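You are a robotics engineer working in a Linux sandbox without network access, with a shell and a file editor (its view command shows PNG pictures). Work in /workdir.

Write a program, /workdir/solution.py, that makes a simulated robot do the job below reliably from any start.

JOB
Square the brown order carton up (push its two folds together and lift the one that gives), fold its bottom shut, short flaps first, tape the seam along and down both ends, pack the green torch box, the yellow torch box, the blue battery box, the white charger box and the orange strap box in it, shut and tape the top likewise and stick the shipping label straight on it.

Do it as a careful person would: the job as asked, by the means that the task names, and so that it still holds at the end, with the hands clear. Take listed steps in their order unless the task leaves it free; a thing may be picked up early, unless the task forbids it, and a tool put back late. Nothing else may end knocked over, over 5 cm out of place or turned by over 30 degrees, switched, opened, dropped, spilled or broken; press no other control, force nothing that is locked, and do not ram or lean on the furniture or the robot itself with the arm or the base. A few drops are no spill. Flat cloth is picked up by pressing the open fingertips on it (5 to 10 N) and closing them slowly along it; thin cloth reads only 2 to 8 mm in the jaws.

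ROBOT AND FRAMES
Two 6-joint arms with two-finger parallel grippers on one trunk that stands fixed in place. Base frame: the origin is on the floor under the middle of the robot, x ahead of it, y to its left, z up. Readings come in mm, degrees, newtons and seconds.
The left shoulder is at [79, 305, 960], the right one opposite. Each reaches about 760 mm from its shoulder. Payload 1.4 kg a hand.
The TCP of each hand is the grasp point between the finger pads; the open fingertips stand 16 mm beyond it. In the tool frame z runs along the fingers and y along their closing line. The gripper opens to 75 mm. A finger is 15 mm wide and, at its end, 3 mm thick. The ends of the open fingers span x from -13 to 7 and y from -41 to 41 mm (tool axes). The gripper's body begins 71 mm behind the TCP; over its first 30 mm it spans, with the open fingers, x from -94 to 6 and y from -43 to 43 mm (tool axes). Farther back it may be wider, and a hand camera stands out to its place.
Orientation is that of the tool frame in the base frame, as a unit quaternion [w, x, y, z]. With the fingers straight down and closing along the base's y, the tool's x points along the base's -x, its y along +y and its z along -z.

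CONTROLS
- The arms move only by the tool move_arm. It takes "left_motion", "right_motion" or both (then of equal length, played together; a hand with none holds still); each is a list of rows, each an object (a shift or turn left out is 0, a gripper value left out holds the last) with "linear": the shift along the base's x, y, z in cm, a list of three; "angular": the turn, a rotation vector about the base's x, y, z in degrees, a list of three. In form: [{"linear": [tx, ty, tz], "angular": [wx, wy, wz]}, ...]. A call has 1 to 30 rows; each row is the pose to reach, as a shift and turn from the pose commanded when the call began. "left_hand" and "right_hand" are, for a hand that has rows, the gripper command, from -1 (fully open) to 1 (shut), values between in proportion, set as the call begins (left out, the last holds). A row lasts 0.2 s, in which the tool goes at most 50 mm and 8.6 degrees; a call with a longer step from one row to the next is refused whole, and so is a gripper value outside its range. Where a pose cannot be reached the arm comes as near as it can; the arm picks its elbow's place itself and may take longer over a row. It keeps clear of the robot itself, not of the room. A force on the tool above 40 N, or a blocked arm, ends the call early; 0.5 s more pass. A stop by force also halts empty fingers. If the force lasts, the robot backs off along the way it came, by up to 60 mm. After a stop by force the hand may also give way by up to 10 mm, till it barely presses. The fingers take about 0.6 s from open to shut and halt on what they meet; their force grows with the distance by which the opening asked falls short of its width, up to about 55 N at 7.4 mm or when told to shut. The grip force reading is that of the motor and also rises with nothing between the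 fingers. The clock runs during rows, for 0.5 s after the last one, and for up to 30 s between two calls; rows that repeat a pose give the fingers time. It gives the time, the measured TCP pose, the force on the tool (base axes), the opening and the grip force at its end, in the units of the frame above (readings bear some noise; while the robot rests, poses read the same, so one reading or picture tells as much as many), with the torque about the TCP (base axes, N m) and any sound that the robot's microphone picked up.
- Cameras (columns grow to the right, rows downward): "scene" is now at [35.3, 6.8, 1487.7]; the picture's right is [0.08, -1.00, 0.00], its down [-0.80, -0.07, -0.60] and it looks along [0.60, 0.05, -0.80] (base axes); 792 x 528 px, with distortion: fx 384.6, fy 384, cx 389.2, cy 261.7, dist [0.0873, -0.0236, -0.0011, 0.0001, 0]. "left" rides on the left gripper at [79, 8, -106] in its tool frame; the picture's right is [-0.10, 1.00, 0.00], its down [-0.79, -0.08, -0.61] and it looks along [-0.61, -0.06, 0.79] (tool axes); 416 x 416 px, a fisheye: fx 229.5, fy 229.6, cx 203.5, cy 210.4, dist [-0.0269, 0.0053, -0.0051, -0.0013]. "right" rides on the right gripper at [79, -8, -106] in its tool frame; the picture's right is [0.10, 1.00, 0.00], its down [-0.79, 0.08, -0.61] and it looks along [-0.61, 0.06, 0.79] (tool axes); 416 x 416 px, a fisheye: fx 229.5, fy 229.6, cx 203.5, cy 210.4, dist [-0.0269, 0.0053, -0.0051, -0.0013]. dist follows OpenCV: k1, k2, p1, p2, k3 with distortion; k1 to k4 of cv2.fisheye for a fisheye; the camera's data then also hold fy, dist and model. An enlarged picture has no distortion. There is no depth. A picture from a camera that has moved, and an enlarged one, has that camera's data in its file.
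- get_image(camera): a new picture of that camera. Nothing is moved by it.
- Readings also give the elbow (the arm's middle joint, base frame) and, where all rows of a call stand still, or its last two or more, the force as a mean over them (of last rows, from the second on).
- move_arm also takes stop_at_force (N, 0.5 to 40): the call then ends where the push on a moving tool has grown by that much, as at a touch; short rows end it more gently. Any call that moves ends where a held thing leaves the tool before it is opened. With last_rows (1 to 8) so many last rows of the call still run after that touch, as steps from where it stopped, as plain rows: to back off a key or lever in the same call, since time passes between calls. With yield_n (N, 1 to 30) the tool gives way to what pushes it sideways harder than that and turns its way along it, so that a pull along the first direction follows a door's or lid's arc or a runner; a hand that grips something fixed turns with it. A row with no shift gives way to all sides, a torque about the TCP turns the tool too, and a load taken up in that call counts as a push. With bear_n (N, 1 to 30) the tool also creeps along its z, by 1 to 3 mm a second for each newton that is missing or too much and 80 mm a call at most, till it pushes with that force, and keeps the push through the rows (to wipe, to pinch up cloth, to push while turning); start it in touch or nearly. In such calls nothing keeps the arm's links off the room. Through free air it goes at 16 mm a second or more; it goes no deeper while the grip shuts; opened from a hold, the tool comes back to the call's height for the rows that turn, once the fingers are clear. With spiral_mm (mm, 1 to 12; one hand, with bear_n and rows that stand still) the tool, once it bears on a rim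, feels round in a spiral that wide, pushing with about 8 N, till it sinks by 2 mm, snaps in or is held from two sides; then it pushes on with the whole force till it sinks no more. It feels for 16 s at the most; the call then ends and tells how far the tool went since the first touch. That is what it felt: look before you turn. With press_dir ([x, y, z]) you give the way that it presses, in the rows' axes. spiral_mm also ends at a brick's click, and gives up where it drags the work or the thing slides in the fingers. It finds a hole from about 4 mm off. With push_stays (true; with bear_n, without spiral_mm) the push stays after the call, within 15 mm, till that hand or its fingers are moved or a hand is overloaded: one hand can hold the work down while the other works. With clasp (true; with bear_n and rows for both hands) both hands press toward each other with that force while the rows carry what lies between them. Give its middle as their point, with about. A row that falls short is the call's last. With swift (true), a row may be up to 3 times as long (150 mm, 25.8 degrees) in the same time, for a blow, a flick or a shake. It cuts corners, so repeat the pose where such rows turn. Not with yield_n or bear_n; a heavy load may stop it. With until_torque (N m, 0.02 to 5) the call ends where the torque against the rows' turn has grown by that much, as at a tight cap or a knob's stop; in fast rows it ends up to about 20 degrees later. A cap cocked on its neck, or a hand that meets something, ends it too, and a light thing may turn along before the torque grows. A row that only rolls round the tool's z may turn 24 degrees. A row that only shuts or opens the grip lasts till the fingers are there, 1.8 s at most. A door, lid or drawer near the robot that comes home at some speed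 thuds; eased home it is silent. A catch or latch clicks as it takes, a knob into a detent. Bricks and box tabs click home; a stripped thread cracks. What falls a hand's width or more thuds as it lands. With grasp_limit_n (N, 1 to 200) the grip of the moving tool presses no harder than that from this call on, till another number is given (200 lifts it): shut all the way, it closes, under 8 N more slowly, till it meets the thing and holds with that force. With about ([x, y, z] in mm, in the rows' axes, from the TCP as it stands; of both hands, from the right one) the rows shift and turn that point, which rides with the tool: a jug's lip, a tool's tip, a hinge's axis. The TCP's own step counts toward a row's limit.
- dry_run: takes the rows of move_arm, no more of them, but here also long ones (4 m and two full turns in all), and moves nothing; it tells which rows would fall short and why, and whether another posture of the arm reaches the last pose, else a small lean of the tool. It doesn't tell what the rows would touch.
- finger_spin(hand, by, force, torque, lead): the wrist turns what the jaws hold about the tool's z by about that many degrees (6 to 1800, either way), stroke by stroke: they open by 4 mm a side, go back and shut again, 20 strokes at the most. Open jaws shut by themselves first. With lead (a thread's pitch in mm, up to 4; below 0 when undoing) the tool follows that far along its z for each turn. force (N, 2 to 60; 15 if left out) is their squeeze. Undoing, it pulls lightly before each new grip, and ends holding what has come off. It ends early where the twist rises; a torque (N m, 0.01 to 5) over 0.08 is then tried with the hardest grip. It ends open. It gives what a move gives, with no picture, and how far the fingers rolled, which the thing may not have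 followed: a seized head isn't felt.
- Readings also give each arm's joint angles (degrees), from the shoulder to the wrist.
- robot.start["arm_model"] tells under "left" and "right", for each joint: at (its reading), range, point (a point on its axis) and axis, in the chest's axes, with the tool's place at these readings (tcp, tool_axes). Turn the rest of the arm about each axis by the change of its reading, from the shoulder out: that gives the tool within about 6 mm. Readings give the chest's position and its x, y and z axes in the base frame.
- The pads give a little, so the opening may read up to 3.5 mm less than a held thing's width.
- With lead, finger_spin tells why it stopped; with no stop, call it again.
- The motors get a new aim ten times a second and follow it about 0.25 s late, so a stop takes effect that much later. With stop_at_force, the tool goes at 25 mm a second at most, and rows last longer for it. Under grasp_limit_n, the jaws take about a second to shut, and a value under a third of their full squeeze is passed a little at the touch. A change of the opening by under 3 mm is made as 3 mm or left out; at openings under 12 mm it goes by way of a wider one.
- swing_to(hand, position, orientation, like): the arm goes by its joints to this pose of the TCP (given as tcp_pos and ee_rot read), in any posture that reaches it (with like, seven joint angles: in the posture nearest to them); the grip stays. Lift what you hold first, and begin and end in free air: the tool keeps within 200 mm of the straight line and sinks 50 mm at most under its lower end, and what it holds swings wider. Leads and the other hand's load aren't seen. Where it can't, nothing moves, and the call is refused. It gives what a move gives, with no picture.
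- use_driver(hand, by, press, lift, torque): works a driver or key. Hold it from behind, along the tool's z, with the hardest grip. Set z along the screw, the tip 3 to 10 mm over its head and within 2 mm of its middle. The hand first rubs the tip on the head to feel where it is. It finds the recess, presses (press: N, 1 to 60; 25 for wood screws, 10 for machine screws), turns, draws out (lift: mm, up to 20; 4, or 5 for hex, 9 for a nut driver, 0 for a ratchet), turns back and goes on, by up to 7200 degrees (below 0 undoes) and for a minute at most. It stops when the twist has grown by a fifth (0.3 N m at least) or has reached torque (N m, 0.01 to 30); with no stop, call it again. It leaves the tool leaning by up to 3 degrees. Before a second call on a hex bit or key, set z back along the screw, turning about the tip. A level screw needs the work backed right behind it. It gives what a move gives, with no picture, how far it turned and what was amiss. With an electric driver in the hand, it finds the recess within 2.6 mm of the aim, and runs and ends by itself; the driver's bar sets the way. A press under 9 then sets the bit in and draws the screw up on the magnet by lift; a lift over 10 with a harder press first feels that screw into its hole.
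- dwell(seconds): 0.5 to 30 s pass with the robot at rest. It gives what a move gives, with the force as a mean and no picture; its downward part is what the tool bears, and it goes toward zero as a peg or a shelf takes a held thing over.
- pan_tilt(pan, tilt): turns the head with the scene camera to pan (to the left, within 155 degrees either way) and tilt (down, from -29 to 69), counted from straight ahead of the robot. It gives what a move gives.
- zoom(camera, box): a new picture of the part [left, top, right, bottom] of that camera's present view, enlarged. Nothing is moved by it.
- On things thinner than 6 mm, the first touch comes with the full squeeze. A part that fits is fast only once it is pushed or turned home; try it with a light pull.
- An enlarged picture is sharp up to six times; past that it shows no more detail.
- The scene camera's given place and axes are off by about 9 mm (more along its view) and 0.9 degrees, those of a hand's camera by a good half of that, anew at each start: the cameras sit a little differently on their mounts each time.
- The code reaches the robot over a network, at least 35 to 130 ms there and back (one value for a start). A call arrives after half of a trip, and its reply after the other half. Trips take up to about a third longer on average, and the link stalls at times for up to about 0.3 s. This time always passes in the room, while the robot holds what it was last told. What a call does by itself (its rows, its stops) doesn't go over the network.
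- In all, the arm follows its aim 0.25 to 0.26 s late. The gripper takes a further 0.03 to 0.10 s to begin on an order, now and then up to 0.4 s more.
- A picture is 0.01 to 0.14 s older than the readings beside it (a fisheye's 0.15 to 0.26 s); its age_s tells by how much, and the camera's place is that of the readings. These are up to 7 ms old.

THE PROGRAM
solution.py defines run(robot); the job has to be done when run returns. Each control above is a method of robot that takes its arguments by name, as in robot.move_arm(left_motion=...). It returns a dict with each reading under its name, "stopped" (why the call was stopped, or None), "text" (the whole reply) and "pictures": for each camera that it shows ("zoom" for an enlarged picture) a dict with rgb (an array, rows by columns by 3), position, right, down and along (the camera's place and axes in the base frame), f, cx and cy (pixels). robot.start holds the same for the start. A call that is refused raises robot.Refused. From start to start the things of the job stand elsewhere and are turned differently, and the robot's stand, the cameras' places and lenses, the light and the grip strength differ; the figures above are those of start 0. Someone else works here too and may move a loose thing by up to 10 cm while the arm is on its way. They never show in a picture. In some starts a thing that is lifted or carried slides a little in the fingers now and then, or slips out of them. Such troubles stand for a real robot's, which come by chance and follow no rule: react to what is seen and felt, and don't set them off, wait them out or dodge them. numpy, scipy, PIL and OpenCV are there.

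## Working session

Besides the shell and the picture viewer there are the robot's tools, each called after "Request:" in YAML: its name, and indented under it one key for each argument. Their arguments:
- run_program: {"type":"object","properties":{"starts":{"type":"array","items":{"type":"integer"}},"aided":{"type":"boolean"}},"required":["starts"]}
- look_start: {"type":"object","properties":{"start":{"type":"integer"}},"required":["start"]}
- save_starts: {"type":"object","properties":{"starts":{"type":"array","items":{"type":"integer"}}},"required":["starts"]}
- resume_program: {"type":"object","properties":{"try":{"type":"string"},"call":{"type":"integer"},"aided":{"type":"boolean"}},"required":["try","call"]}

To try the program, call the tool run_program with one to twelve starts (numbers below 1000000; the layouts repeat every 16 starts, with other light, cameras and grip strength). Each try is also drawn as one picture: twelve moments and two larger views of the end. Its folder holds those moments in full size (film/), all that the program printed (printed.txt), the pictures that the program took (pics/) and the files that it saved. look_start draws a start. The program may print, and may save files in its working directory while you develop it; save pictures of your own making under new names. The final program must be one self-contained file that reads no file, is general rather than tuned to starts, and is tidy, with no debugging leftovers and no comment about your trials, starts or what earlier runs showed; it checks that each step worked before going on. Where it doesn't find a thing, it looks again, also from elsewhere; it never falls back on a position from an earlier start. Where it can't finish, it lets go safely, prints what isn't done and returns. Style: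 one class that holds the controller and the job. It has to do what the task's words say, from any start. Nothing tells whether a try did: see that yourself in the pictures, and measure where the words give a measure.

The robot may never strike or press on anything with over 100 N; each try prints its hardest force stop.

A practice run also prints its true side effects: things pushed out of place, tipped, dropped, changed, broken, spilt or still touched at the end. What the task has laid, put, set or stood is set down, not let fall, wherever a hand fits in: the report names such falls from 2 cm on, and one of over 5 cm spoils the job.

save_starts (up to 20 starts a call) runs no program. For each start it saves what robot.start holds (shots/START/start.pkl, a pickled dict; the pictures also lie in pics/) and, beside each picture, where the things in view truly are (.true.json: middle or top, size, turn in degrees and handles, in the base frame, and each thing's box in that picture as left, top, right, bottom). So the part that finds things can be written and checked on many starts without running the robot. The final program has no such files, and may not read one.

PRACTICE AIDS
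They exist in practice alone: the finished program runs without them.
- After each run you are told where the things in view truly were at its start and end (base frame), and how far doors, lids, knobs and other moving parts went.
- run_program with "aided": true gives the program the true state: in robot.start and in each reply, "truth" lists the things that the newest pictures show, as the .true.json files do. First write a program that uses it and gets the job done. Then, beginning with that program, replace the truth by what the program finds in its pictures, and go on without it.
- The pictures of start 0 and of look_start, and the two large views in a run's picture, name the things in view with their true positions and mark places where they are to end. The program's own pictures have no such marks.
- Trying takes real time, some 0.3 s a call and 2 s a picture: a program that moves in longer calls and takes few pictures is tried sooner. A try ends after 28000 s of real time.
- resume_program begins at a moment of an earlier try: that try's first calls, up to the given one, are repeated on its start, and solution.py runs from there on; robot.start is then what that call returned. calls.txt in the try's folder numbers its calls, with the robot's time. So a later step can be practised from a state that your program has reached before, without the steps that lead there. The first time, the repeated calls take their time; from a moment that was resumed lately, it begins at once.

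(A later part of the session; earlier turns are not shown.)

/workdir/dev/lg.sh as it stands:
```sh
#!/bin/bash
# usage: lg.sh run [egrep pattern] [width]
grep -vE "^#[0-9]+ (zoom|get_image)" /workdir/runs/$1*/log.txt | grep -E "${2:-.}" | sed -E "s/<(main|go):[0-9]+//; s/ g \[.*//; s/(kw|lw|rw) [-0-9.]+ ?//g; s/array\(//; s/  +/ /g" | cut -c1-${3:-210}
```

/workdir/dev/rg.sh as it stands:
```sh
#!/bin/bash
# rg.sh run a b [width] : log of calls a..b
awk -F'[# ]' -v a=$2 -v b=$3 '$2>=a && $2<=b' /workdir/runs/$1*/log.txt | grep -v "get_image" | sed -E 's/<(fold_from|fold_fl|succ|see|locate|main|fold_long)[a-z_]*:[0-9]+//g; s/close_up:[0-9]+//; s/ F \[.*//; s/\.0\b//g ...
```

Request:
run_program:
  starts: [51,49,53,54,57,58,60,61,64,67]
  aided: true

```text
start 51: the program ran to its end; ended at 371 s after 191 calls; force stops 0; side effects: none; picture: runs/147_start51/film.png
truly, at the start (base frame, mm): green torch box middle [641.0, 411.0, 776.0], turned -104.0 degrees; brown order carton inside top [487.0, 130.0, 833.0], turned -90.0 degrees; yellow torch box middle [554.0, 433.0, 776.0], turned -104.0 degrees; blue battery box middle [489.0, 503.0, 759.0], turned -104.0 degrees; white charger box middle [464.0, 402.0, 765.0], turned -104.0 degrees; orange strap box middle [408.0, 470.0, 760.0], turned -104.0 degrees; shipping label middle [625.0, -410.0, 823.0], turned -90.0 degrees; brown order carton back bottom flap middle [436.0, -50.0, 752.0], turned to 0.0 degrees (shut 90.0, open 0.0); brown order carton right bottom flap middle [440.0, -85.0, 745.0], turned to -0.0 degrees (shut 90.0, open 0.0); brown order carton front bottom flap middle [436.0, 130.0, 742.0], turned to 0.0 degrees (shut 90.0, open 0.0); brown order carton back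 wall middle [530.0, -50.0, 752.0], turned to 178.0 degrees (shut 90.0, open 0.0); brown order carton left bottom flap middle [439.0, 165.0, 749.0], turned to 0.0 degrees (shut 90.0, open 0.0); brown order carton left wall middle [529.0, 165.0, 749.0], turned to 2.0 degrees (shut 90.0, open 0.0); brown order carton back top flap middle [623.0, -50.0, 752.0], turned to 0.0 degrees (shut 90.0, open 0.0); red tape gun middle [559.0, -254.0, 777.0], turned 0.0 degrees; order board middle [525.0, 440.0, 744.0], turned -104.0 degrees
truly, at the end (base frame, mm): brown order carton middle [357.0, -4.0, 879.0], turned -91.0 degrees; green torch box middle [641.0, 411.0, 776.0], turned -104.0 degrees; brown order carton inside top [449.0, -5.0, 921.0], turned -91.0 degrees; yellow torch box middle [554.0, 433.0, 776.0], turned -104.0 degrees; blue battery box middle [489.0, 503.0, 759.0], turned -104.0 degrees; white charger box middle [464.0, 402.0, 765.0], turned -104.0 degrees; orange strap box middle [408.0, 470.0, 760.0], turned -104.0 degrees; shipping label middle [625.0, -410.0, 823.0], turned -90.0 degrees
truly, parts that move: brown order carton back bottom flap turns from 90 (shut) to 0 (open) degrees: 0 at the start, -16.2 to 90.3 on the way, 89.9 at the end; brown order carton right bottom flap turns from 90 (shut) to 0 (open) degrees: -0 at the start, -0 to 113 on the way, 90 at the end; brown order carton front bottom flap turns from 90 (shut) to 0 (open) degrees: 0 at the start, -12.7 to 90.3 on the way, 90.3 at the end; brown order carton back wall turns from 90 (shut) to 0 (open) degrees: 178 at the start, 45 to 178 on the way, 88.8 at the end; brown order carton left bottom flap turns from 90 (shut) to 0 (open) degrees: 0 at the start, 0 to 100.6 on the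 way, 90 at the end; brown order carton left wall turns from 90 (shut) to 0 (open) degrees: 2 at the start, 2 to 135 on the way, 91.2 at the end; brown order carton back top flap turns from 90 (shut) to 0 (open) degrees: 0 at the start, 0 to 4.8 on the way, 2.3 at the end; brown order carton front top flap turns from 90 (shut) to 0 (open) degrees: 0 at the start, -0.5 to 1.6 on the way, 1.6 at the end
#114 ! fold_from_open:1439<fold_flaps:1472 ['stopped in row 23 (left hand): the held thing left the tool; the commanded pose is now the measured one']
The carton is packed, taped and labelled.
#189 END step 6 t=367 cpu=34

start 49: the program ran to its end; ended at 364 s after 187 calls; force stops 0; side effects: none; picture: runs/147_start49/film.png
truly, at the start (base frame, mm): brown order carton middle [391.0, 179.0, 742.0], turned -83.0 degrees; green torch box middle [487.0, 437.0, 776.0], turned 117.0 degrees; brown order carton inside top [349.0, 174.0, 833.0], turned -83.0 degrees; yellow torch box middle [568.0, 477.0, 776.0], turned 117.0 degrees; blue battery box middle [662.0, 467.0, 759.0], turned 117.0 degrees; white charger box middle [616.0, 560.0, 765.0], turned 117.0 degrees; orange strap box middle [702.0, 544.0, 760.0], turned 117.0 degrees; shipping label middle [542.0, -360.0, 823.0], turned -85.0 degrees; brown order carton back bottom flap middle [321.0, -12.0, 752.0], turned to 0.0 degrees (shut 90.0, open 0.0); brown order carton back wall middle [414.0, 1.0, 752.0], turned to 178.0 degrees (shut 90.0, open 0.0); brown order carton front bottom flap middle [298.0, 167.0, 742.0], turned to 0.0 degrees (shut 90.0, open 0.0); brown order carton left bottom flap middle [297.0, 202.0, 749.0], turned to 0.0 degrees (shut 90.0, open 0.0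); brown order carton left wall middle [387.0, 214.0, 749.0], turned to 2.0 degrees (shut 90.0, open 0.0); brown order carton back top flap middle [507.0, 13.0, 752.0], turned to 0.0 degrees (shut 90.0, open 0.0); brown order carton front top flap middle [484.0, 191.0, 742.0], turned to 0.0 degrees (shut 90.0, open 0.0); red tape gun middle [462.0, -212.0, 777.0], turned 5.0 degrees
truly, at the end (base frame, mm): brown order carton middle [346.0, -16.0, 879.0], turned -89.0 degrees; green torch box middle [487.0, 437.0, 776.0], turned 117.0 degrees; brown order carton inside top [438.0, -14.0, 921.0], turned -89.0 degrees; yellow torch box middle [568.0, 477.0, 776.0], turned 117.0 degrees; blue battery box middle [662.0, 467.0, 759.0], turned 117.0 degrees; white charger box middle [616.0, 560.0, 765.0], turned 117.0 degrees; orange strap box middle [702.0, 544.0, 760.0], turned 117.0 degrees; shipping label middle [542.0, -360.0, 823.0], turned -85.0 degrees; red tape gun middle [392.0, -361.0, 777.0], turned -96.0 degrees
truly, parts that move: brown order carton back bottom flap turns from 90 (shut) to 0 (open) degrees: 0 at the start, -15.8 to 90.3 on the way, 89.9 at the end; brown order carton back wall turns from 90 (shut) to 0 (open) degrees: 178 at the start, 45 to 178 on the way, 90.5 at the end; brown order carton front bottom flap turns from 90 (shut) to 0 (open) degrees: 0 at the start, -12.1 to 90.3 on the way, 90.3 at the end; brown order carton left bottom flap turns from 90 (shut) to 0 (open) degrees: 0 at the start, 0 to 100.3 on the way, 90 at the end; brown order carton left wall turns from 90 (shut) to 0 (open) degrees: 2 at the start, 2 to 135 on the way, 89.5 at the end; brown order carton back top flap turns from 90 (shut) to 0 (open) degrees: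 0 at the start, -0.1 to 9.7 on the way, 2.4 at the end; brown order carton front top flap turns from 90 (shut) to 0 (open) degrees: 0 at the start, 0 to 2.5 on the way, 2.2 at the end; brown order carton left top flap turns from 90 (shut) to 0 (open) degrees: 0 at the start, 0 to 0 on the way, -0 at the end
The carton is packed, taped and labelled.
#185 END step 6 t=360 cpu=31

start 53: the program ran to its end; ended at 361 s after 192 calls; force stops 0; side effects: none; picture: runs/147_start53/film.png
truly, at the start (base frame, mm): brown order carton middle [440.0, 131.0, 742.0], turned -71.0 degrees; green torch box middle [596.0, 436.0, 776.0], turned -94.0 degrees; brown order carton inside top [400.0, 117.0, 833.0], turned -71.0 degrees; yellow torch box middle [506.0, 443.0, 776.0], turned -94.0 degrees; blue battery box middle [430.0, 500.0, 759.0], turned -94.0 degrees; white charger box middle [423.0, 396.0, 765.0], turned -94.0 degrees; orange strap box middle [357.0, 453.0, 760.0], turned -94.0 degrees; shipping label middle [575.0, -410.0, 823.0], turned -90.0 degrees; brown order carton front bottom flap middle [351.0, 101.0, 742.0], turned to 0.0 degrees (shut 90.0, open 0.0); brown order carton back bottom flap middle [408.0, -70.0, 752.0], turned to 0.0 degrees (shut 90.0, open 0.0); brown order carton left bottom flap middle [344.0, 136.0, 749.0], turned to 0.0 degrees (shut 90.0, open 0.0); order board middle [476.0, 445.0, 744.0], turned -94.0 degrees; brown order carton back wall middle [497.0, -40.0, 752.0], turned to 178.0 degrees (shut 90.0, open 0.0); brown order carton left wall middle [429.0, 164.0, 749.0], turned to 2.0 degrees (shut 90.0, open 0.0); brown order carton front top flap middle [529.0, 161.0, 742.0], turned to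 0.0 degrees (shut 90.0, open 0.0); brown order carton back top flap middle [586.0, -10.0, 752.0], turned to 0.0 degrees (shut 90.0, open 0.0)
truly, at the end (base frame, mm): brown order carton middle [360.0, -4.0, 879.0], turned -87.0 degrees; green torch box middle [596.0, 436.0, 776.0], turned -94.0 degrees; brown order carton inside top [452.0, 1.0, 921.0], turned -87.0 degrees; yellow torch box middle [506.0, 443.0, 776.0], turned -94.0 degrees; blue battery box middle [430.0, 500.0, 759.0], turned -94.0 degrees; white charger box middle [423.0, 396.0, 765.0], turned -94.0 degrees; orange strap box middle [357.0, 453.0, 760.0], turned -94.0 degrees; shipping label middle [575.0, -410.0, 823.0], turned -90.0 degrees; red tape gun middle [422.0, -396.0, 777.0], turned -99.0 degrees
truly, parts that move: brown order carton front bottom flap turns from 90 (shut) to 0 (open) degrees: 0 at the start, -12.6 to 90.3 on the way, 90.3 at the end; brown order carton back bottom flap turns from 90 (shut) to 0 (open) degrees: 0 at the start, -15.3 to 90.3 on the way, 90 at the end; brown order carton left bottom flap turns from 90 (shut) to 0 (open) degrees: 0 at the start, 0 to 103.3 on the way, 90 at the end; brown order carton back wall turns from 90 (shut) to 0 (open) degrees: 178 at the start, 45 to 178 on the way, 90.3 at the end; brown order carton left wall turns from 90 (shut) to 0 (open) degrees: 2 at the start, 2 to 135 on the way, 89.7 at the end; brown order carton front top flap turns from 90 (shut) to 0 (open) degrees: 0 at the start, -1.1 to 2.3 on the way, 2.3 at the end; brown order carton back top flap turns from 90 (shut) to 0 (open) degrees: 0 at the start, -0.1 to 12.2 on the way, 2.6 at the end; brown order carton left top flap turns from 90 (shut) to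 0 (open) degrees: 0 at the start, 0 to 0 on the way, 0 at the end
The carton is packed, taped and labelled.
#190 END step 6 t=358 cpu=32

start 54: the program ran to its end; ended at 388 s after 212 calls; force stops 0; side effects: none; picture: runs/147_start54/film.png
truly, at the start (base frame, mm): brown order carton middle [403.0, 85.0, 742.0], turned -77.0 degrees; green torch box middle [328.0, 423.0, 776.0], turned 72.0 degrees; brown order carton inside top [362.0, 75.0, 833.0], turned -77.0 degrees; yellow torch box middle [413.0, 395.0, 776.0], turned 72.0 degrees; blue battery box middle [474.0, 321.0, 759.0], turned 72.0 degrees; white charger box middle [505.0, 420.0, 765.0], turned 72.0 degrees; orange strap box middle [556.0, 350.0, 760.0], turned 72.0 degrees; shipping label middle [518.0, -467.0, 823.0], turned -93.0 degrees; brown order carton back bottom flap middle [352.0, -112.0, 752.0], turned to 0.0 degrees (shut 90.0, open 0.0); brown order carton front bottom flap middle [312.0, 64.0, 742.0], turned to 0.0 degrees (shut 90.0, open 0.0); brown order carton left bottom flap middle [307.0, 99.0, 749.0], turned to 0.0 degrees (shut 90.0, open 0.0); brown order carton back wall middle [444.0, -90.0, 752.0], turned to 178.0 degrees (shut 90.0, open 0.0); brown order carton left wall middle [395.0, 119.0, 749.0], turned to 2.0 degrees (shut 90.0, open 0.0); brown order carton back top flap middle [535.0, -69.0, 752.0], turned to 0.0 degrees (shut 90.0, open 0.0); brown order carton front top flap middle [494.0, 106.0, 742.0], turned to 0.0 degrees (shut 90.0, open 0.0); brown order carton left top flap middle [482.0, 140.0, 749.0], turned to 0.0 degrees (shut 90.0, open 0.0)
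truly, at the end (base frame, mm): brown order carton middle [359.0, 16.0, 879.0], turned -91.0 degrees; green torch box middle [328.0, 423.0, 776.0], turned 72.0 degrees; brown order carton inside top [451.0, 14.0, 921.0], turned -91.0 degrees; yellow torch box middle [413.0, 395.0, 776.0], turned 72.0 degrees; blue battery box middle [474.0, 321.0, 759.0], turned 72.0 degrees; white charger box middle [505.0, 420.0, 765.0], turned 72.0 degrees; orange strap box middle [556.0, 350.0, 760.0], turned 72.0 degrees; shipping label middle [518.0, -467.0, 823.0], turned -93.0 degrees; red tape gun middle [369.0, -449.0, 777.0], turned -103.0 degrees
truly, parts that move: brown order carton back bottom flap turns from 90 (shut) to 0 (open) degrees: 0 at the start, -14.3 to 90.3 on the way, 90.1 at the end; brown order carton front bottom flap turns from 90 (shut) to 0 (open) degrees: 0 at the start, -12.6 to 90.3 on the way, 90.3 at the end; brown order carton left bottom flap turns from 90 (shut) to 0 (open) degrees: 0 at the start, 0 to 106.4 on the way, 90 at the end; brown order carton back wall turns from 90 (shut) to 0 (open) degrees: 178 at the start, 45 to 178 on the way, 90.4 at the end; brown order carton left wall turns from 90 (shut) to 0 (open) degrees: 2 at the start, 2 to 135 on the way, 89.6 at the end; brown order carton back top flap turns from 90 (shut) to 0 (open) degrees: 0 at the start, 0 to 16.9 on the way, 15.1 at the end; brown order carton front top flap turns from 90 (shut) to 0 (open) degrees: 0 at the start, -1.2 to 1.7 on the way, 1.7 at the end; brown order carton left top flap turns from 90 (shut) to 0 (open) degrees: 0 at the start, 0 to 0.6 on the way, 0.4 at the end
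#48 ! take_gun:1506<lay_gun_ready:1538 ['stopped in row 6 (right hand): the held thing left the tool; the commanded pose is now the measured one']
#50 Trouble ('stopped in row 6 (right hand): the held thing left the tool; the commanded pose is now the measured one') take_gun:1506<lay_gun_ready:1538
Trouble in trying to lay the tape gun ready: stopped in row 6 (right hand): the held thing left the tool; the commanded pose is now the measured one
#192 ! roll:1569<_roll:2193 ['right hand out of reach, approached as far as the arm can: row 5 (row 5: the arm would meet the other arm; short by 8.0 mm and 1.0 degrees)']
#193 ! roll:1569<_roll:2193 ['right hand out of reach, approached as far as the arm can: row 1 (row 1: the arm would meet the other arm; short by 4.0 mm and 0.0 degrees)']
The carton is packed, taped and labelled.
#210 END step 6 t=384 cpu=33

start 57: the program ran to its end; ended at 371 s after 201 calls; force stops 0; side effects: none; picture: runs/147_start57/film.png
truly, at the start (base frame, mm): brown order carton middle [399.0, 126.0, 742.0], turned -87.0 degrees; green torch box middle [551.0, 374.0, 776.0], turned -129.0 degrees; brown order carton inside top [357.0, 124.0, 833.0], turned -87.0 degrees; yellow torch box middle [480.0, 430.0, 776.0], turned -129.0 degrees; blue battery box middle [450.0, 521.0, 759.0], turned -129.0 degrees; white charger box middle [385.0, 439.0, 765.0], turned -129.0 degrees; orange strap box middle [363.0, 524.0, 760.0], turned -129.0 degrees; shipping label middle [488.0, -412.0, 823.0], turned -83.0 degrees; red tape gun middle [404.0, -266.0, 777.0], turned 7.0 degrees; packing tools board middle [416.0, -350.0, 744.0], turned -83.0 degrees; label feeder middle [514.0, -409.0, 785.0], turned -83.0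 degrees; brown order carton right bottom flap middle [319.0, -93.0, 745.0], turned to -0.0 degrees (shut 90.0, open 0.0); brown order carton back bottom flap middle [314.0, -58.0, 752.0], turned to 0.0 degrees (shut 90.0, open 0.0); brown order carton back wall middle [407.0, -54.0, 752.0], turned to 178.0 degrees (shut 90.0, open 0.0); order board middle [457.0, 449.0, 744.0], turned -129.0 degrees; brown order carton back top flap middle [501.0, -49.0, 752.0], turned to 0.0 degrees (shut 90.0, open 0.0)
truly, at the end (base frame, mm): brown order carton middle [362.0, -9.0, 879.0], turned -86.0 degrees; green torch box middle [551.0, 374.0, 776.0], turned -129.0 degrees; brown order carton inside top [453.0, -3.0, 921.0], turned -86.0 degrees; yellow torch box middle [480.0, 430.0, 776.0], turned -129.0 degrees; blue battery box middle [450.0, 521.0, 759.0], turned -129.0 degrees; white charger box middle [385.0, 439.0, 765.0], turned -129.0 degrees; orange strap box middle [363.0, 524.0, 760.0], turned -129.0 degrees; shipping label middle [488.0, -412.0, 823.0], turned -83.0 degrees; red tape gun middle [337.0, -421.0, 777.0], turned -105.0 degrees
truly, parts that move: brown order carton right bottom flap turns from 90 (shut) to 0 (open) degrees: -0 at the start, -0 to 102.3 on the way, 90 at the end; brown order carton back bottom flap turns from 90 (shut) to 0 (open) degrees: 0 at the start, -16.3 to 90.3 on the way, 90 at the end; brown order carton back wall turns from 90 (shut) to 0 (open) degrees: 178 at the start, 45 to 178 on the way, 90.6 at the end; brown order carton back top flap turns from 90 (shut) to 0 (open) degrees: 0 at the start, 0 to 11.4 on the way, 11.3 at the end; brown order carton front bottom flap turns from 90 (shut) to 0 (open) degrees: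 0 at the start, -12.5 to 90.3 on the way, 90.3 at the end; brown order carton left wall turns from 90 (shut) to 0 (open) degrees: 2 at the start, 2 to 135 on the way, 89.4 at the end; brown order carton left top flap turns from 90 (shut) to 0 (open) degrees: 0 at the start, 0 to 0 on the way, 0 at the end; brown order carton left bottom flap turns from 90 (shut) to 0 (open) degrees: 0 at the start, 0 to 102.1 on the way, 90 at the end
The carton is packed, taped and labelled.
#199 END step 6 t=368 cpu=34

start 58: the program ran to its end; ended at 389 s after 200 calls; force stops 0; side effects: none; picture: runs/147_start58/film.png
truly, at the start (base frame, mm): green torch box middle [430.0, 571.0, 776.0], turned 71.0 degrees; brown order carton inside top [461.0, 220.0, 833.0], turned -78.0 degrees; yellow torch box middle [515.0, 542.0, 776.0], turned 71.0 degrees; blue battery box middle [574.0, 467.0, 759.0], turned 71.0 degrees; white charger box middle [608.0, 565.0, 765.0], turned 71.0 degrees; orange strap box middle [657.0, 493.0, 760.0], turned 71.0 degrees; shipping label middle [631.0, -324.0, 823.0], turned -91.0 degrees; brown order carton back bottom flap middle [448.0, 33.0, 752.0], turned to 0.0 degrees (shut 90.0, open 0.0); brown order carton right bottom flap middle [459.0, 0.0, 745.0], turned to -0.0 degrees (shut 90.0, open 0.0); brown order carton front bottom flap middle [411.0, 209.0, 742.0], turned to 0.0 degrees (shut 90.0, open 0.0); brown order carton left bottom flap middle [407.0, 244.0, 749.0], turned to 0.0 degrees (shut 90.0, open 0.0); brown order carton back wall middle [540.0, 53.0, 752.0], turned to 178.0 degrees (shut 90.0, open 0.0); brown order carton left wall middle [495.0, 263.0, 749.0], turned to 2.0 degrees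 (shut 90.0, open 0.0); red tape gun middle [568.0, -167.0, 777.0], turned -1.0 degrees; brown order carton back top flap middle [632.0, 73.0, 752.0], turned to 0.0 degrees (shut 90.0, open 0.0); order board middle [544.0, 532.0, 744.0], turned 71.0 degrees
truly, at the end (base frame, mm): brown order carton middle [356.0, 19.0, 879.0], turned -85.0 degrees; green torch box middle [430.0, 571.0, 776.0], turned 71.0 degrees; brown order carton inside top [447.0, 27.0, 921.0], turned -85.0 degrees; yellow torch box middle [515.0, 542.0, 776.0], turned 71.0 degrees; blue battery box middle [574.0, 467.0, 759.0], turned 71.0 degrees; orange strap box middle [657.0, 493.0, 760.0], turned 71.0 degrees; shipping label middle [631.0, -324.0, 823.0], turned -91.0 degrees
truly, parts that move: brown order carton back bottom flap turns from 90 (shut) to 0 (open) degrees: 0 at the start, -14.8 to 90.3 on the way, 90.1 at the end; brown order carton right bottom flap turns from 90 (shut) to 0 (open) degrees: -0 at the start, -0 to 108.9 on the way, 90 at the end; brown order carton front bottom flap turns from 90 (shut) to 0 (open) degrees: 0 at the start, -13.6 to 90.3 on the way, 90.3 at the end; brown order carton left bottom flap turns from 90 (shut) to 0 (open) degrees: 0 at the start, 0 to 105.5 on the way, 90 at the end; brown order carton back wall turns from 90 (shut) to 0 (open) degrees: 178 at the start, 45 to 178 on the way, 91.1 at the end; brown order carton left wall turns from 90 (shut) to 0 (open) degrees: 2 at the start, 2 to 135 on the way, 88.9 at the end; brown order carton back top flap turns from 90 (shut) to 0 (open) degrees: 0 at the start, 0 to 16.9 on the way, 7.4 at the end; brown order carton front top flap turns from 90 (shut) to 0 (open) degrees: 0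 at the start, -0.5 to 1.5 on the way, 1.5 at the end
The carton is packed, taped and labelled.
#198 END step 6 t=385 cpu=34

start 60: the program ran to its end; ended at 359 s after 194 calls; force stops 0; side effects: none; picture: runs/147_start60/film.png
truly, at the start (base frame, mm): brown order carton middle [413.0, 77.0, 742.0], turned -101.0 degrees; green torch box middle [554.0, 423.0, 776.0], turned -79.0 degrees; brown order carton inside top [372.0, 85.0, 833.0], turned -101.0 degrees; yellow torch box middle [466.0, 405.0, 776.0], turned -79.0 degrees; blue battery box middle [377.0, 440.0, 759.0], turned -79.0 degrees; white charger box middle [398.0, 338.0, 765.0], turned -79.0 degrees; orange strap box middle [319.0, 375.0, 760.0], turned -79.0 degrees; shipping label middle [529.0, -464.0, 823.0], turned -92.0 degrees; red tape gun middle [468.0, -307.0, 777.0], turned -2.0 degrees; packing tools board middle [466.0, -392.0, 744.0], turned -92.0 degrees; label feeder middle [555.0, -465.0, 785.0], turned -92.0 degrees; brown order carton right wall middle [372.0, -135.0, 745.0], turned to 2.0 degrees (shut 90.0, open 0.0); brown order carton right bottom flap middle [284.0, -117.0, 745.0], turned to -0.0 degrees (shut 90.0, open 0.0); brown order carton back wall middle [378.0, -100.0, 752.0], turned to 178.0 degrees (shut 90.0, open 0.0); brown order carton back bottom flap middle [286.0, -82.0, 752.0], turned to 0.0 degrees (shut 90.0, open 0.0); order board middle [436.0, 399.0, 744.0], turned -79.0 degrees
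truly, at the end (base frame, mm): brown order carton middle [360.0, -8.0, 879.0], turned -87.0 degrees; green torch box middle [554.0, 423.0, 776.0], turned -79.0 degrees; brown order carton inside top [452.0, -3.0, 921.0], turned -87.0 degrees; yellow torch box middle [466.0, 405.0, 776.0], turned -79.0 degrees; blue battery box middle [377.0, 440.0, 759.0], turned -79.0 degrees; white charger box middle [398.0, 338.0, 765.0], turned -79.0 degrees; orange strap box middle [319.0, 375.0, 760.0], turned -79.0 degrees; shipping label middle [529.0, -464.0, 823.0], turned -92.0 degrees; red tape gun middle [382.0, -447.0, 777.0], turned -103.0 degrees
truly, parts that move: brown order carton right wall turns from 90 (shut) to 0 (open) degrees: 2 at the start, 2 to 135 on the way, 88.4 at the end; brown order carton right bottom flap turns from 90 (shut) to 0 (open) degrees: -0 at the start, -0 to 108.7 on the way, 90 at the end; brown order carton back wall turns from 90 (shut) to 0 (open) degrees: 178 at the start, 45 to 178 on the way, 91.6 at the end; brown order carton back bottom flap turns from 90 (shut) to 0 (open) degrees: 0 at the start, -15.3 to 90.3 on the way, 90 at the end; brown order carton back top flap turns from 90 (shut) to 0 (open) degrees: 0 at the start, 0 to 15.7 on the way, 15.7 at the end; brown order carton left wall turns from 90 (shut) to 0 (open) degrees: 2 at the start, 2 to 135 on the way, 88.4 at the end; brown order carton left bottom flap turns from 90 (shut) to 0 (open) degrees: 0 at the start, 0 to 105.5 on the way, 90 at the end; brown order carton left top flap turns from 90 (shut) to 0 (open) degrees: 0 at the start, 0 to 0 on the way, 0 at the end
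The carton is packed, taped and labelled.
#192 END step 6 t=355 cpu=31

start 61: the program ran to its end; ended at 427 s after 235 calls; force stops 0; side effects: none; picture: runs/147_start61/film.png
truly, at the start (base frame, mm): green torch box middle [682.0, 429.0, 776.0], turned -109.0 degrees; brown order carton inside top [452.0, 130.0, 833.0], turned -95.0 degrees; yellow torch box middle [597.0, 459.0, 776.0], turned -109.0 degrees; blue battery box middle [539.0, 534.0, 759.0], turned -109.0 degrees; white charger box middle [505.0, 436.0, 765.0], turned -109.0 degrees; orange strap box middle [456.0, 508.0, 760.0], turned -109.0 degrees; shipping label middle [628.0, -420.0, 823.0], turned -91.0 degrees; brown order carton back bottom flap middle [386.0, -45.0, 752.0], turned to 0.0 degrees (shut 90.0, open 0.0); brown order carton right bottom flap middle [387.0, -80.0, 745.0], turned to -0.0 degrees (shut 90.0, open 0.0); brown order carton front bottom flap middle [401.0, 134.0, 742.0], turned to 0.0 degrees (shut 90.0, open 0.0); brown order carton left bottom flap middle [407.0, 169.0, 749.0], turned to 0.0 degrees (shut 90.0, open 0.0); brown order carton back wall middle [480.0, -52.0, 752.0], turned to 178.0 degrees (shut 90.0, open 0.0); brown order carton left wall middle [497.0, 162.0, 749.0], turned to 2.0 degrees (shut 90.0, open 0.0); brown order carton back top flap middle [573.0, -60.0, 752.0], turned to 0.0 degrees (shut 90.0, open 0.0); brown order carton front top flap middle [588.0, 119.0, 742.0], turned to 0.0 degrees (shut 90.0, open 0.0); brown order carton left top flap middle [587.0, 155.0, 749.0], turned to 0.0 degrees (shut 90.0, open 0.0)
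truly, at the end (base frame, mm): brown order carton middle [362.0, 63.0, 879.0], turned -90.0 degrees; green torch box middle [682.0, 429.0, 776.0], turned -109.0 degrees; brown order carton inside top [454.0, 63.0, 921.0], turned -90.0 degrees; yellow torch box middle [597.0, 459.0, 776.0], turned -109.0 degrees; blue battery box middle [539.0, 534.0, 759.0], turned -109.0 degrees; white charger box middle [505.0, 436.0, 765.0], turned -109.0 degrees; orange strap box middle [456.0, 508.0, 760.0], turned -109.0 degrees; shipping label middle [628.0, -420.0, 823.0], turned -91.0 degrees
truly, parts that move: brown order carton back bottom flap turns from 90 (shut) to 0 (open) degrees: 0 at the start, -14.7 to 90.3 on the way, 52.7 at the end; brown order carton right bottom flap turns from 90 (shut) to 0 (open) degrees: -0 at the start, -0 to 124.3 on the way, 87.6 at the end; brown order carton front bottom flap turns from 90 (shut) to 0 (open) degrees: 0 at the start, -11.1 to 90.3 on the way, 52.7 at the end; brown order carton left bottom flap turns from 90 (shut) to 0 (open) degrees: 0 at the start, 0 to 100.6 on the way, 87.9 at the end; brown order carton back wall turns from 90 (shut) to 0 (open) degrees: 178 at the start, 47.2 to 178 on the way, 90.1 at the end; brown order carton left wall turns from 90 (shut) to 0 (open) degrees: 2 at the start, 2 to 132.8 on the way, 89.9 at the end; brown order carton back top flap turns from 90 (shut) to 0 (open) degrees: 0 at the start, 0 to 1.1 on the way, 1.1 at the end; brown order carton front top flap turns from 90 (shut) to 0 (open) degrees: 0 at the start, -0.7 to 1.7 on the way, 0.9 at the end
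#165 Trouble ('the tape gun is not to be seen') locate:942<see_gun:1002<take_gun:1494<tape_seam:1712
Trouble in trying to tape the bottom: the tape gun is not to be seen
#180 ! roll:1569<_roll:2193 ['stopped in row 16 (right hand): the arm was blocked; the commanded pose is now the measured one']
#182 Trouble ('stopped in row 16 (right hand): the arm was blocked; the commanded pose is now the measured one') roll:1569<_roll:2193<tape_right_end:1654<tape_seam:1713
Trouble in trying to tape the bottom: stopped in row 16 (right hand): the arm was blocked; the commanded pose is now the measured one
#201 ! roll:1569<_roll:2193 ['stopped in row 16 (right hand): the arm was blocked; the commanded pose is now the measured one']
#203 Trouble ('stopped in row 16 (right hand): the arm was blocked; the commanded pose is now the measured one') roll:1569<_roll:2193<tape_right_end:1654<tape_seam:1713
Trouble in trying to tape the bottom: stopped in row 16 (right hand): the arm was blocked; the commanded pose is now the measured one
#222 ! roll:1569<_roll:2193 ['stopped in row 21 (right hand): the arm was blocked; the commanded pose is now the measured one']
#224 Trouble ('stopped in row 21 (right hand): the arm was blocked; the commanded pose is now the measured one') roll:1569<_roll:2193<tape_right_end:1654<tape_seam:1713
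Trouble in trying to tape the bottom: stopped in row 21 (right hand): the arm was blocked; the commanded pose is now the measured one
Not done: tape the bottom
#233 END step 5 t=424 cpu=35

start 64: the program ran to its end; ended at 357 s after 186 calls; force stops 0; side effects: none; picture: runs/147_start64/film.png
truly, at the start (base frame, mm): green torch box middle [663.0, 458.0, 776.0], turned -79.0 degrees; brown order carton inside top [474.0, 135.0, 833.0], turned -100.0 degrees; yellow torch box middle [575.0, 441.0, 776.0], turned -79.0 degrees; blue battery box middle [486.0, 476.0, 759.0], turned -79.0 degrees; white charger box middle [506.0, 374.0, 765.0], turned -79.0 degrees; orange strap box middle [427.0, 412.0, 760.0], turned -79.0 degrees; shipping label middle [631.0, -421.0, 823.0], turned -92.0 degrees; brown order carton back bottom flap middle [393.0, -33.0, 752.0], turned to 0.0 degrees (shut 90.0, open 0.0); brown order carton right bottom flap middle [391.0, -68.0, 745.0], turned to -0.0 degrees (shut 90.0, open 0.0); brown order carton back wall middle [485.0, -49.0, 752.0], turned to 178.0 degrees (shut 90.0, open 0.0); brown order carton front bottom flap middle [423.0, 144.0, 742.0], turned to 0.0 degrees (shut 90.0, open 0.0); brown order carton left bottom flap middle [433.0, 178.0, 749.0], turned to 0.0 degrees (shut 90.0, open 0.0); brown order carton left wall middle [522.0, 163.0, 749.0], turned to 2.0 degrees (shut 90.0, open 0.0); brown order carton back top flap middle [578.0, -65.0, 752.0], turned to 0.0 degrees (shut 90.0, open 0.0); brown order carton left top flap middle [610.0, 148.0, 749.0], turned to 0.0 degrees (shut 90.0, open 0.0)
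truly, at the end (base frame, mm): brown order carton middle [372.0, -4.0, 879.0], turned -88.0 degrees; green torch box middle [663.0, 458.0, 776.0], turned -79.0 degrees; brown order carton inside top [464.0, 0.0, 921.0], turned -88.0 degrees; yellow torch box middle [575.0, 441.0, 776.0], turned -79.0 degrees; blue battery box middle [486.0, 476.0, 759.0], turned -79.0 degrees; white charger box middle [506.0, 374.0, 765.0], turned -79.0 degrees; orange strap box middle [427.0, 412.0, 760.0], turned -79.0 degrees; shipping label middle [631.0, -421.0, 823.0], turned -92.0 degrees
truly, parts that move: brown order carton back bottom flap turns from 90 (shut) to 0 (open) degrees: 0 at the start, -14.4 to 90.3 on the way, 90 at the end; brown order carton right bottom flap turns from 90 (shut) to 0 (open) degrees: -0 at the start, -0 to 105.3 on the way, 90 at the end; brown order carton back wall turns from 90 (shut) to 0 (open) degrees: 178 at the start, 45 to 178 on the way, 89.5 at the end; brown order carton front bottom flap turns from 90 (shut) to 0 (open) degrees: 0 at the start, -12 to 90.3 on the way, 90.3 at the end; brown order carton left bottom flap turns from 90 (shut) to 0 (open) degrees: 0 at the start, 0 to 102.3 on the way, 90 at the end; brown order carton left wall turns from 90 (shut) to 0 (open) degrees: 2 at the start, 2 to 135 on the way, 90.5 at the end; brown order carton back top flap turns from 90 (shut) to 0 (open) degrees: 0 at the start, 0 to 14.4 on the way, 1.8 at the end; brown order carton left top flap turns from 90 (shut) to 0 (open) degrees: 0 at the start, 0 to 0.8 on the way, 0.5 at the end
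The carton is packed, taped and labelled.
#184 END step 6 t=354 cpu=33

start 67: the program ran to its end; ended at 359 s after 196 calls; force stops 0; side effects: none; picture: runs/147_start67/film.png
truly, at the start (base frame, mm): green torch box middle [641.0, 411.0, 776.0], turned -104.0 degrees; brown order carton inside top [487.0, 130.0, 833.0], turned -90.0 degrees; yellow torch box middle [554.0, 433.0, 776.0], turned -104.0 degrees; blue battery box middle [489.0, 503.0, 759.0], turned -104.0 degrees; white charger box middle [464.0, 402.0, 765.0], turned -104.0 degrees; orange strap box middle [408.0, 470.0, 760.0], turned -104.0 degrees; shipping label middle [625.0, -410.0, 823.0], turned -90.0 degrees; brown order carton back bottom flap middle [436.0, -50.0, 752.0], turned to 0.0 degrees (shut 90.0, open 0.0); brown order carton right bottom flap middle [440.0, -85.0, 745.0], turned to -0.0 degrees (shut 90.0, open 0.0); brown order carton front bottom flap middle [436.0, 130.0, 742.0], turned to 0.0 degrees (shut 90.0, open 0.0); brown order carton left bottom flap middle [439.0, 165.0, 749.0], turned to 0.0 degrees (shut 90.0, open 0.0); brown order carton back wall middle [530.0, -50.0, 752.0], turned to 178.0 degrees (shut 90.0, open 0.0); brown order carton left wall middle [529.0, 165.0, 749.0], turned to 2.0 degrees (shut 90.0, open 0.0); brown order carton back top flap middle [623.0, -50.0, 752.0], turned to 0.0 degrees (shut 90.0, open 0.0); red tape gun middle [559.0, -254.0, 777.0], turned 0.0 degrees; order board middle [525.0, 440.0, 744.0], turned -104.0 degrees
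truly, at the end (base frame, mm): brown order carton middle [354.0, -2.0, 879.0], turned -91.0 degrees; green torch box middle [641.0, 411.0, 776.0], turned -104.0 degrees; brown order carton inside top [446.0, -3.0, 921.0], turned -91.0 degrees; yellow torch box middle [554.0, 433.0, 776.0], turned -104.0 degrees; blue battery box middle [489.0, 503.0, 759.0], turned -104.0 degrees; white charger box middle [464.0, 402.0, 765.0], turned -104.0 degrees; orange strap box middle [408.0, 470.0, 760.0], turned -104.0 degrees; shipping label middle [625.0, -410.0, 823.0], turned -90.0 degrees
truly, parts that move: brown order carton back bottom flap turns from 90 (shut) to 0 (open) degrees: 0 at the start, -15.5 to 90.3 on the way, 89.9 at the end; brown order carton right bottom flap turns from 90 (shut) to 0 (open) degrees: -0 at the start, -0 to 112.1 on the way, 90 at the end; brown order carton front bottom flap turns from 90 (shut) to 0 (open) degrees: 0 at the start, -13.1 to 90.3 on the way, 90.3 at the end; brown order carton left bottom flap turns from 90 (shut) to 0 (open) degrees: 0 at the start, 0 to 100 on the way, 90 at the end; brown order carton back wall turns from 90 (shut) to 0 (open) degrees: 178 at the start, 45 to 178 on the way, 91 at the end; brown order carton left wall turns from 90 (shut) to 0 (open) degrees: 2 at the start, 2 to 135 on the way, 89 at the end; brown order carton back top flap turns from 90 (shut) to 0 (open) degrees: 0 at the start, 0 to 7.8 on the way, 2.1 at the end; brown order carton front top flap turns from 90 (shut) to 0 (open) degrees: 0 at the start, 0 to 2.4 on the way, 2.2 at the end
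The carton is packed, taped and labelled.
#194 END step 6 t=356 cpu=35
```

```bash
cd /workdir; bash dev/lg.sh 147_start61 'see_carton|see_gun|STEP|order|Trouble' 130 | sed -n '1,200p' | awk -F'#' '$2+0>=28 && $2+0<=184' | cut -c1-130 | head -70; python3 dev/picn.py 2 640 147_start61:152,157,177,178
```

```text
#40 order None tools [ 566.8 -349.6] -0.8 label in board [ 63.6 -71.2 83. ] card [843.5 86.1 862.9]
#40 STEP 1 lay the tape gun ready t=18
#43 see_gun gun [ 565.3 -263.4 777. ] err [1.3 0.6 0. ] 1.0
#54 see_gun gun [ 479. -402.8 777. ] err [-0. -0.8 0. ] -0.6
#54 STEP 2 square the carton up t=60
#58 see_carton [488.2 36.5 -4.7] 2.0 None
#77 STEP 3 stand it bottom up t=120
#80 see_carton [415.6 -19.8 3.6] 86.9 ('err', [ 1.1, -0.8, -0.6]), 0.2, 87.1)
#86 see_carton [389.3 -8.9 13.4] 75.0 ('err', [ 1.3, -1.9, 1.2]), 1.5, 76.0)
#86 STEP 4 fold the bottom shut t=143
#87 see_carton [389.1 -8.6 13.6] 74.8 ('err', [ 1.1, -1.6, 1.2]), 1.8, 76.0)
#90 see_carton [389.1 -8.6 13.6] 74.8 ('err', [ 1.1, -1.6, 1.2]), 1.8, 76.0)
#95 see_carton [444.7 2.2 -3.6] 98.6 ('err', [ 1.7, 0.7, -0.8]), -0.5, 97.6)
#98 see_carton [445.8 0.6 -4.1] 97.5 ('err', [ 2.8, -0.9, -0.8]), -1.0, 97.6)
#101 see_carton [447.8 7.9 -4.6] 93.3 ('err', [ 3.8, -1.6, -0.8]), -0.6, 93.7)
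#104 see_carton [447.3 10.2 -4.6] 95.0 ('err', [ 3.3, 0.7, -0.8]), -0.6, 93.7)
#108 see_carton [446.6 13.8 -4. ] 89.4 ('err', [ 2.1, -0.7, -0.8]), -0.1, 90.3)
#116 see_carton [465.4 9.9 -1.7] 89.4 ('err', [ 1.9, -1.6, 0.2]), -0.2, 89.5)
#120 see_carton [454.2 8.6 -5.7] 89.4 ('err', [ 4.7, -4.9, -0.8]), -0.5, 92.0)
#122 see_carton [453.8 8.4 -5.6] 89.4 ('err', [ 5.8, -5.1, -0.8]), -0.2, 92.0)
#124 see_carton [453.7 8.3 -5.6] 89.4 ('err', [ 6.7, -5.2, -0.8]), -0.2, 92.0)
#126 see_carton [453.7 8.3 -5.6] 89.4 ('err', [ 6.7, -5.2, -0.8]), -0.2, 92.0)
#128 see_carton [453.7 8.3 -5.6] 89.4 ('err', [ 6.7, -5.2, -0.8]), -0.2, 92.0)
#130 see_carton [453.8 8.5 -5.7] 89.4 ('err', [ 7.3, -5. , -0.8]), -0.0, 92.0)
#132 see_carton [453.8 8.5 -5.7] 89.4 ('err', [ 7.8, -5. , -0.8]), -0.3, 92.0)
#134 see_carton [453.5 8.6 -5.5] 89.4 ('err', [ 8. , -4.9, -0.8]), 0.1, 92.0)
#136 see_carton [453.4 8.4 -5.6] 89.4 ('err', [ 7.9, -4.6, -0.8]), 0.0, 92.0)
#138 see_carton [453.9 7.6 -5.7] 89.4 ('err', [ 4.4, -4.9, -0.8]), -0.1, 92.0)
#143 see_carton [457.2 7.4 -6.2] 89.4 ('err', [-1.8, -4.1, 0.2]), -0.4, 92.0)
#145 see_carton [457.1 7.2 -6.2] 89.4 ('err', [-2.4, -4.3, 0.2]), -0.6, 92.0)
#147 see_carton [457.1 7.2 -6.2] 89.4 ('err', [-2.4, -4.3, 0.2]), -0.6, 92.0)
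#150 see_carton [456.5 9.7 -5.4] 90.0 ('err', [ 4. , -2.8, -0.8]), 0.3, 92.0)
#150 STEP 5 tape the bottom t=256
#165 Trouble ('the tape gun is not to be seen') locate:942<see_gun:1002<take_gun:1494<tape_seam:1712
#168 STEP 5 tape the bottom t=270
#169 see_gun gun [ 479.1 -402.8 777. ] err [ 0.1 -0.8 0. ] -0.3
#171 see_gun gun [ 479.1 -403.1 777. ] err [ 0.1 -1.1 0. ] -0.5
#178 see_carton [456.3 10. -5.6] 90.0 ('err', [ 5.3, 1.6, -0.8]), 0.4, 0)
#182 Trouble ('stopped in row 16 (right hand): the arm was blocked; the commanded pose is now the measured one') roll:1569<_roll:2
```

View /workdir/tmp/s.png

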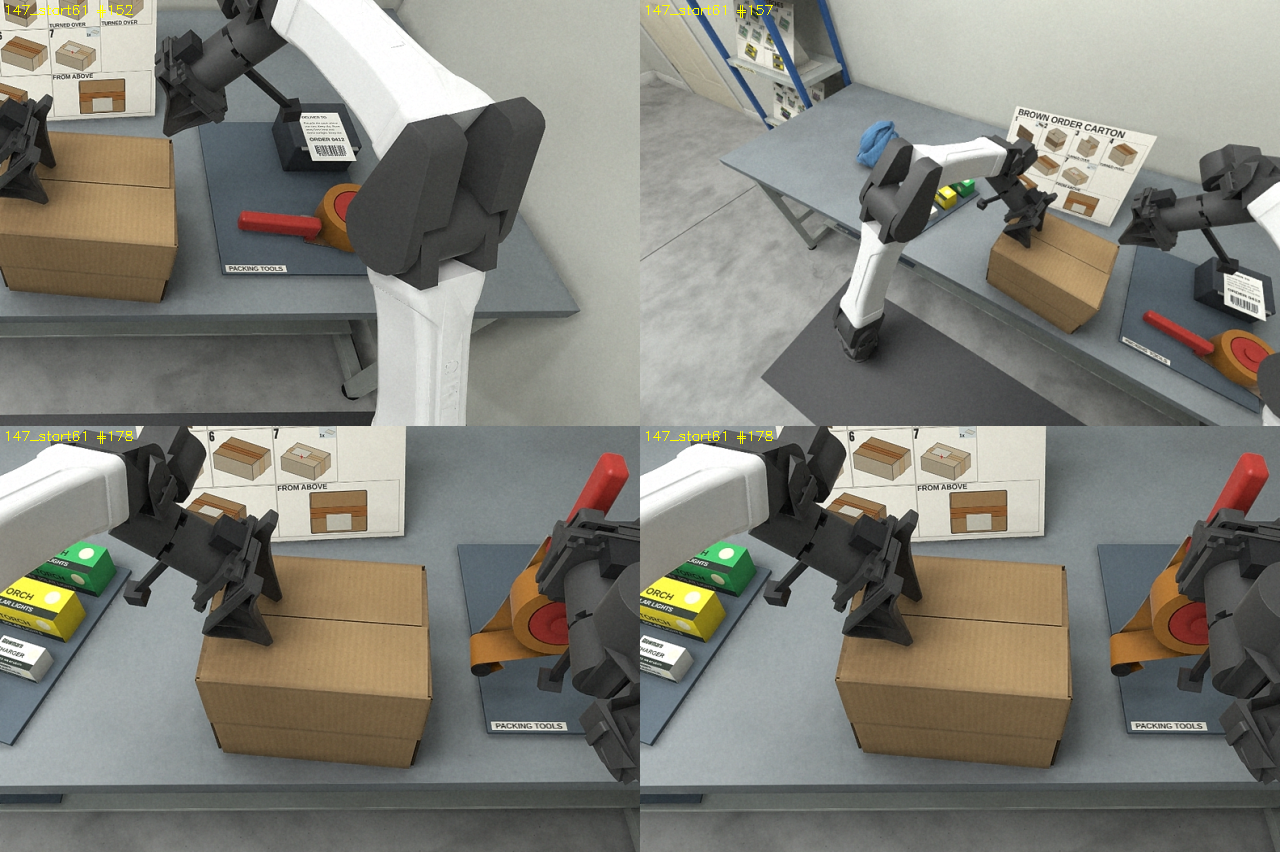

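```bash
cd /workdir; bash dev/rg.sh 147_start61 176 183 220; grep -A1 "^#177 " runs/147_start61/log.txt | cut -c1-200; for s in 51 49 53 54 57 58 60 64 67; do grep -B1 "ROLL (-140.5, -64.0) (6.5" runs/147_start$s/log.txt | head -1 | sed 's/.*r p//' | cut -c1-150; done; bash dev/rg.sh 147_start61 108 122 200
```

```text
#176 take_gun:1506<tape_seam:1712 r p 472.6 -348. 838.3 lag 7.7 -8.4 15.1
#177 travel:835<tape_right_end:1650 r p 455.5 -250. 1065.8 lag -1.6 -0.2 38.1
#178 zoom 360 18 879 -96 90 kbf 90.3 fbf 90.3 lbf 90 ltf -0 lw 92 rbf 90
#178 see_carton 456.3 10. -5.6 90 err 5.3 1.6 -0.8 0.4 0
#179 zoom <sight_gun:1586 360 18 879 -96 90 kbf 90.3 fbf 90.3 lbf 90 ltf -0 lw 92 rbf 90
#179 ROLL sight -2. -7.3 -10.8 centre err -16. -2.3 23. 120 107 85 86
#180 ! roll:1569<_roll:2193 stopped in row 16 right hand: the arm was blocked; the commanded pose is now the measured one
#182 Trouble stopped in row 16 right hand: the arm was blocked; the commanded pose is now the measured one roll:1569<_roll:2193<tape_right_end:1654<tape_seam:1713
#183 back_off:844<let_go:2053 r p 442.7 -220.5 977.9 lag 5.8 1.3 27.9
#177 travel:835<tape_right_end:1650 r p [ 455.5 -250.  1065.8] lag [-1.6 -0.2 38.1] F [ 1.8 -0.6 -4.9] w 21.8 q [ 16 -14 153 -60 114   7]
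#178 zoom close_up:880<locate:933 (([360.0, 18.0, 879.0], -96.0, 90), 'kbf 90.3 kw 88 fbf 90.3 lbf 90 ltf -0 lw 92 rbf 90')
 [ 467.2 -211.7 1060.6] lag [-5.8 28.7 56.8] F [ 0.4 -6.4 -5. ] w 21.8 q [ 20  -8 151 -64 112   7]
 [ 461.6 -212.8 1062.8] lag [-6.4 28.8 55.6] F [ 0.  -5.7 -3.5] w 21.7 q [ 20 -10 152 -62 111   8]
 [ 483.7 -192.  1056.6] lag [-7.4 34.9 58.5] F [-0.5 -6.3 -4.3] w 21.8 q [ 21  -3 148 -65 110   7]
 [ 483.2 -188.  1058. ] lag [-3.6 33.2 64.2] F [-1.  -5.7 -5.3] w 21.8 q [ 23  -6 143 -50 115   9]
 [ 492.5 -203.2 1057.6] lag [-8.7 34.  52.5] F [ 0.3 -7.3 -4.2] w 21.7 q [ 17  -2 147 -66 105   8]
 [ 494.7 -159.9 1060.9] lag [-10.1  33.7  60.9] F [ 0.4 -6.2 -3.8] w 21.8 q [ 25   1 142 -64 112   8]
 [ 492.8 -204.5 1058.6] lag [-7.1 32.2 58.3] F [ 0.9 -6.4 -4.9] w 21.8 q [ 18  -2 146 -65 108   8]
 [ 495.  -189.7 1061.8] lag [-8.8 30.4 58.7] F [ 0.7 -6.4 -4.4] w 22.0 q [ 21  -1 144 -63 110   8]
 [ 461.7 -212.8 1061. ] lag [-5.  29.9 56.7] F [-0.6 -6.9 -3.8] w 21.7 q [ 21  -9 152 -64 114   7]
#108 zoom 353 20 879 -94 90 kbf -1.4 fbf -1.4 lbf 35.5 lw 90.3 rbf 35.6 rtf 0.5 
#108 see_carton 446.6 13.8 -4. 89.4 err 2.1 -0.7 -0.8 -0.1 90.3
#109 fold_short_flaps:1421 l p 370.4 118.7 932.1 lag -16.3 4.8 -26.3
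#109 fold_short_flaps:1421 r p 382.6 -70.5 930.4 lag -7.2 -11.1 -22. 
#110 fold_short_flaps:1423 l p 348.9 114.5 926.2 lag -12.7 6.6 -23.8
#110 fold_short_flaps:1423 r p 402. -70.8 931.7 lag -3.4 -12.2 -17.4
#111 fold_short_flaps:1423 l p 379.9 120.8 927.1 lag -7.4 5.4 -16.2
#111 fold_short_flaps:1423 r p 362.4 -68.6 922.4 lag -10. -11.9 -17.6
#112 fold_short_flaps:1423 l p 367.4 118.6 927.6 lag -13.3 4.8 -21.6
#112 fold_short_flaps:1423 r p 369.6 -69.6 921.9 lag 6.5 -11.8 -13.3
#113 fold_from_open:1436 r p 463.8 -77.1 927.6 lag -5.1 -9.9 -22.1
#114 fold_from_open:1439 l p 413.4 103.7 938. lag -2.5 16.8 -36.9
#115 grip:742 l p 414.3 102.8 939.7 lag -3.5 17.7 -38.6
#116 zoom 371 15 879 -92 90 kbf -1.3 fbf 52.7 lbf 100.3 lw 89.5 rbf 118 rtf 0.5 
#116 see_carton 465.4 9.9 -1.7 89.4 err 1.9 -1.6 0.2 -0.2 89.5
#117 fold_from_open:1443 r p 466. -71.6 953.4 lag 0.8 -1.6 -0.2
#118 fold_far_flap:1362 r p 585.2 -16. 1012.8 lag -2. 0. -8.1
#119 push:1329 r p 522.9 -10.4 995.3 lag -25.8 4.4 -7.2
#120 zoom 357 19 879 -95 90 kbf 23 fbf 54.6 lbf 98.9 ltf -0 lw 92 rbf 89 
#120 see_carton 454.2 8.6 -5.7 89.4 err 4.7 -4.9 -0.8 -0.5 92
#121 push:1329 r p 514. -17.9 992.6 lag -46.7 -9.6 -31.5
#122 zoom 356 19 879 -95 90 kbf 27.4 fbf 54.9 lbf 98.6 ltf -0 lw 92 rbf 89 
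#122 see_carton 453.8 8.4 -5.6 89.4 err 5.8 -5.1 -0.8 -0.2 92
```

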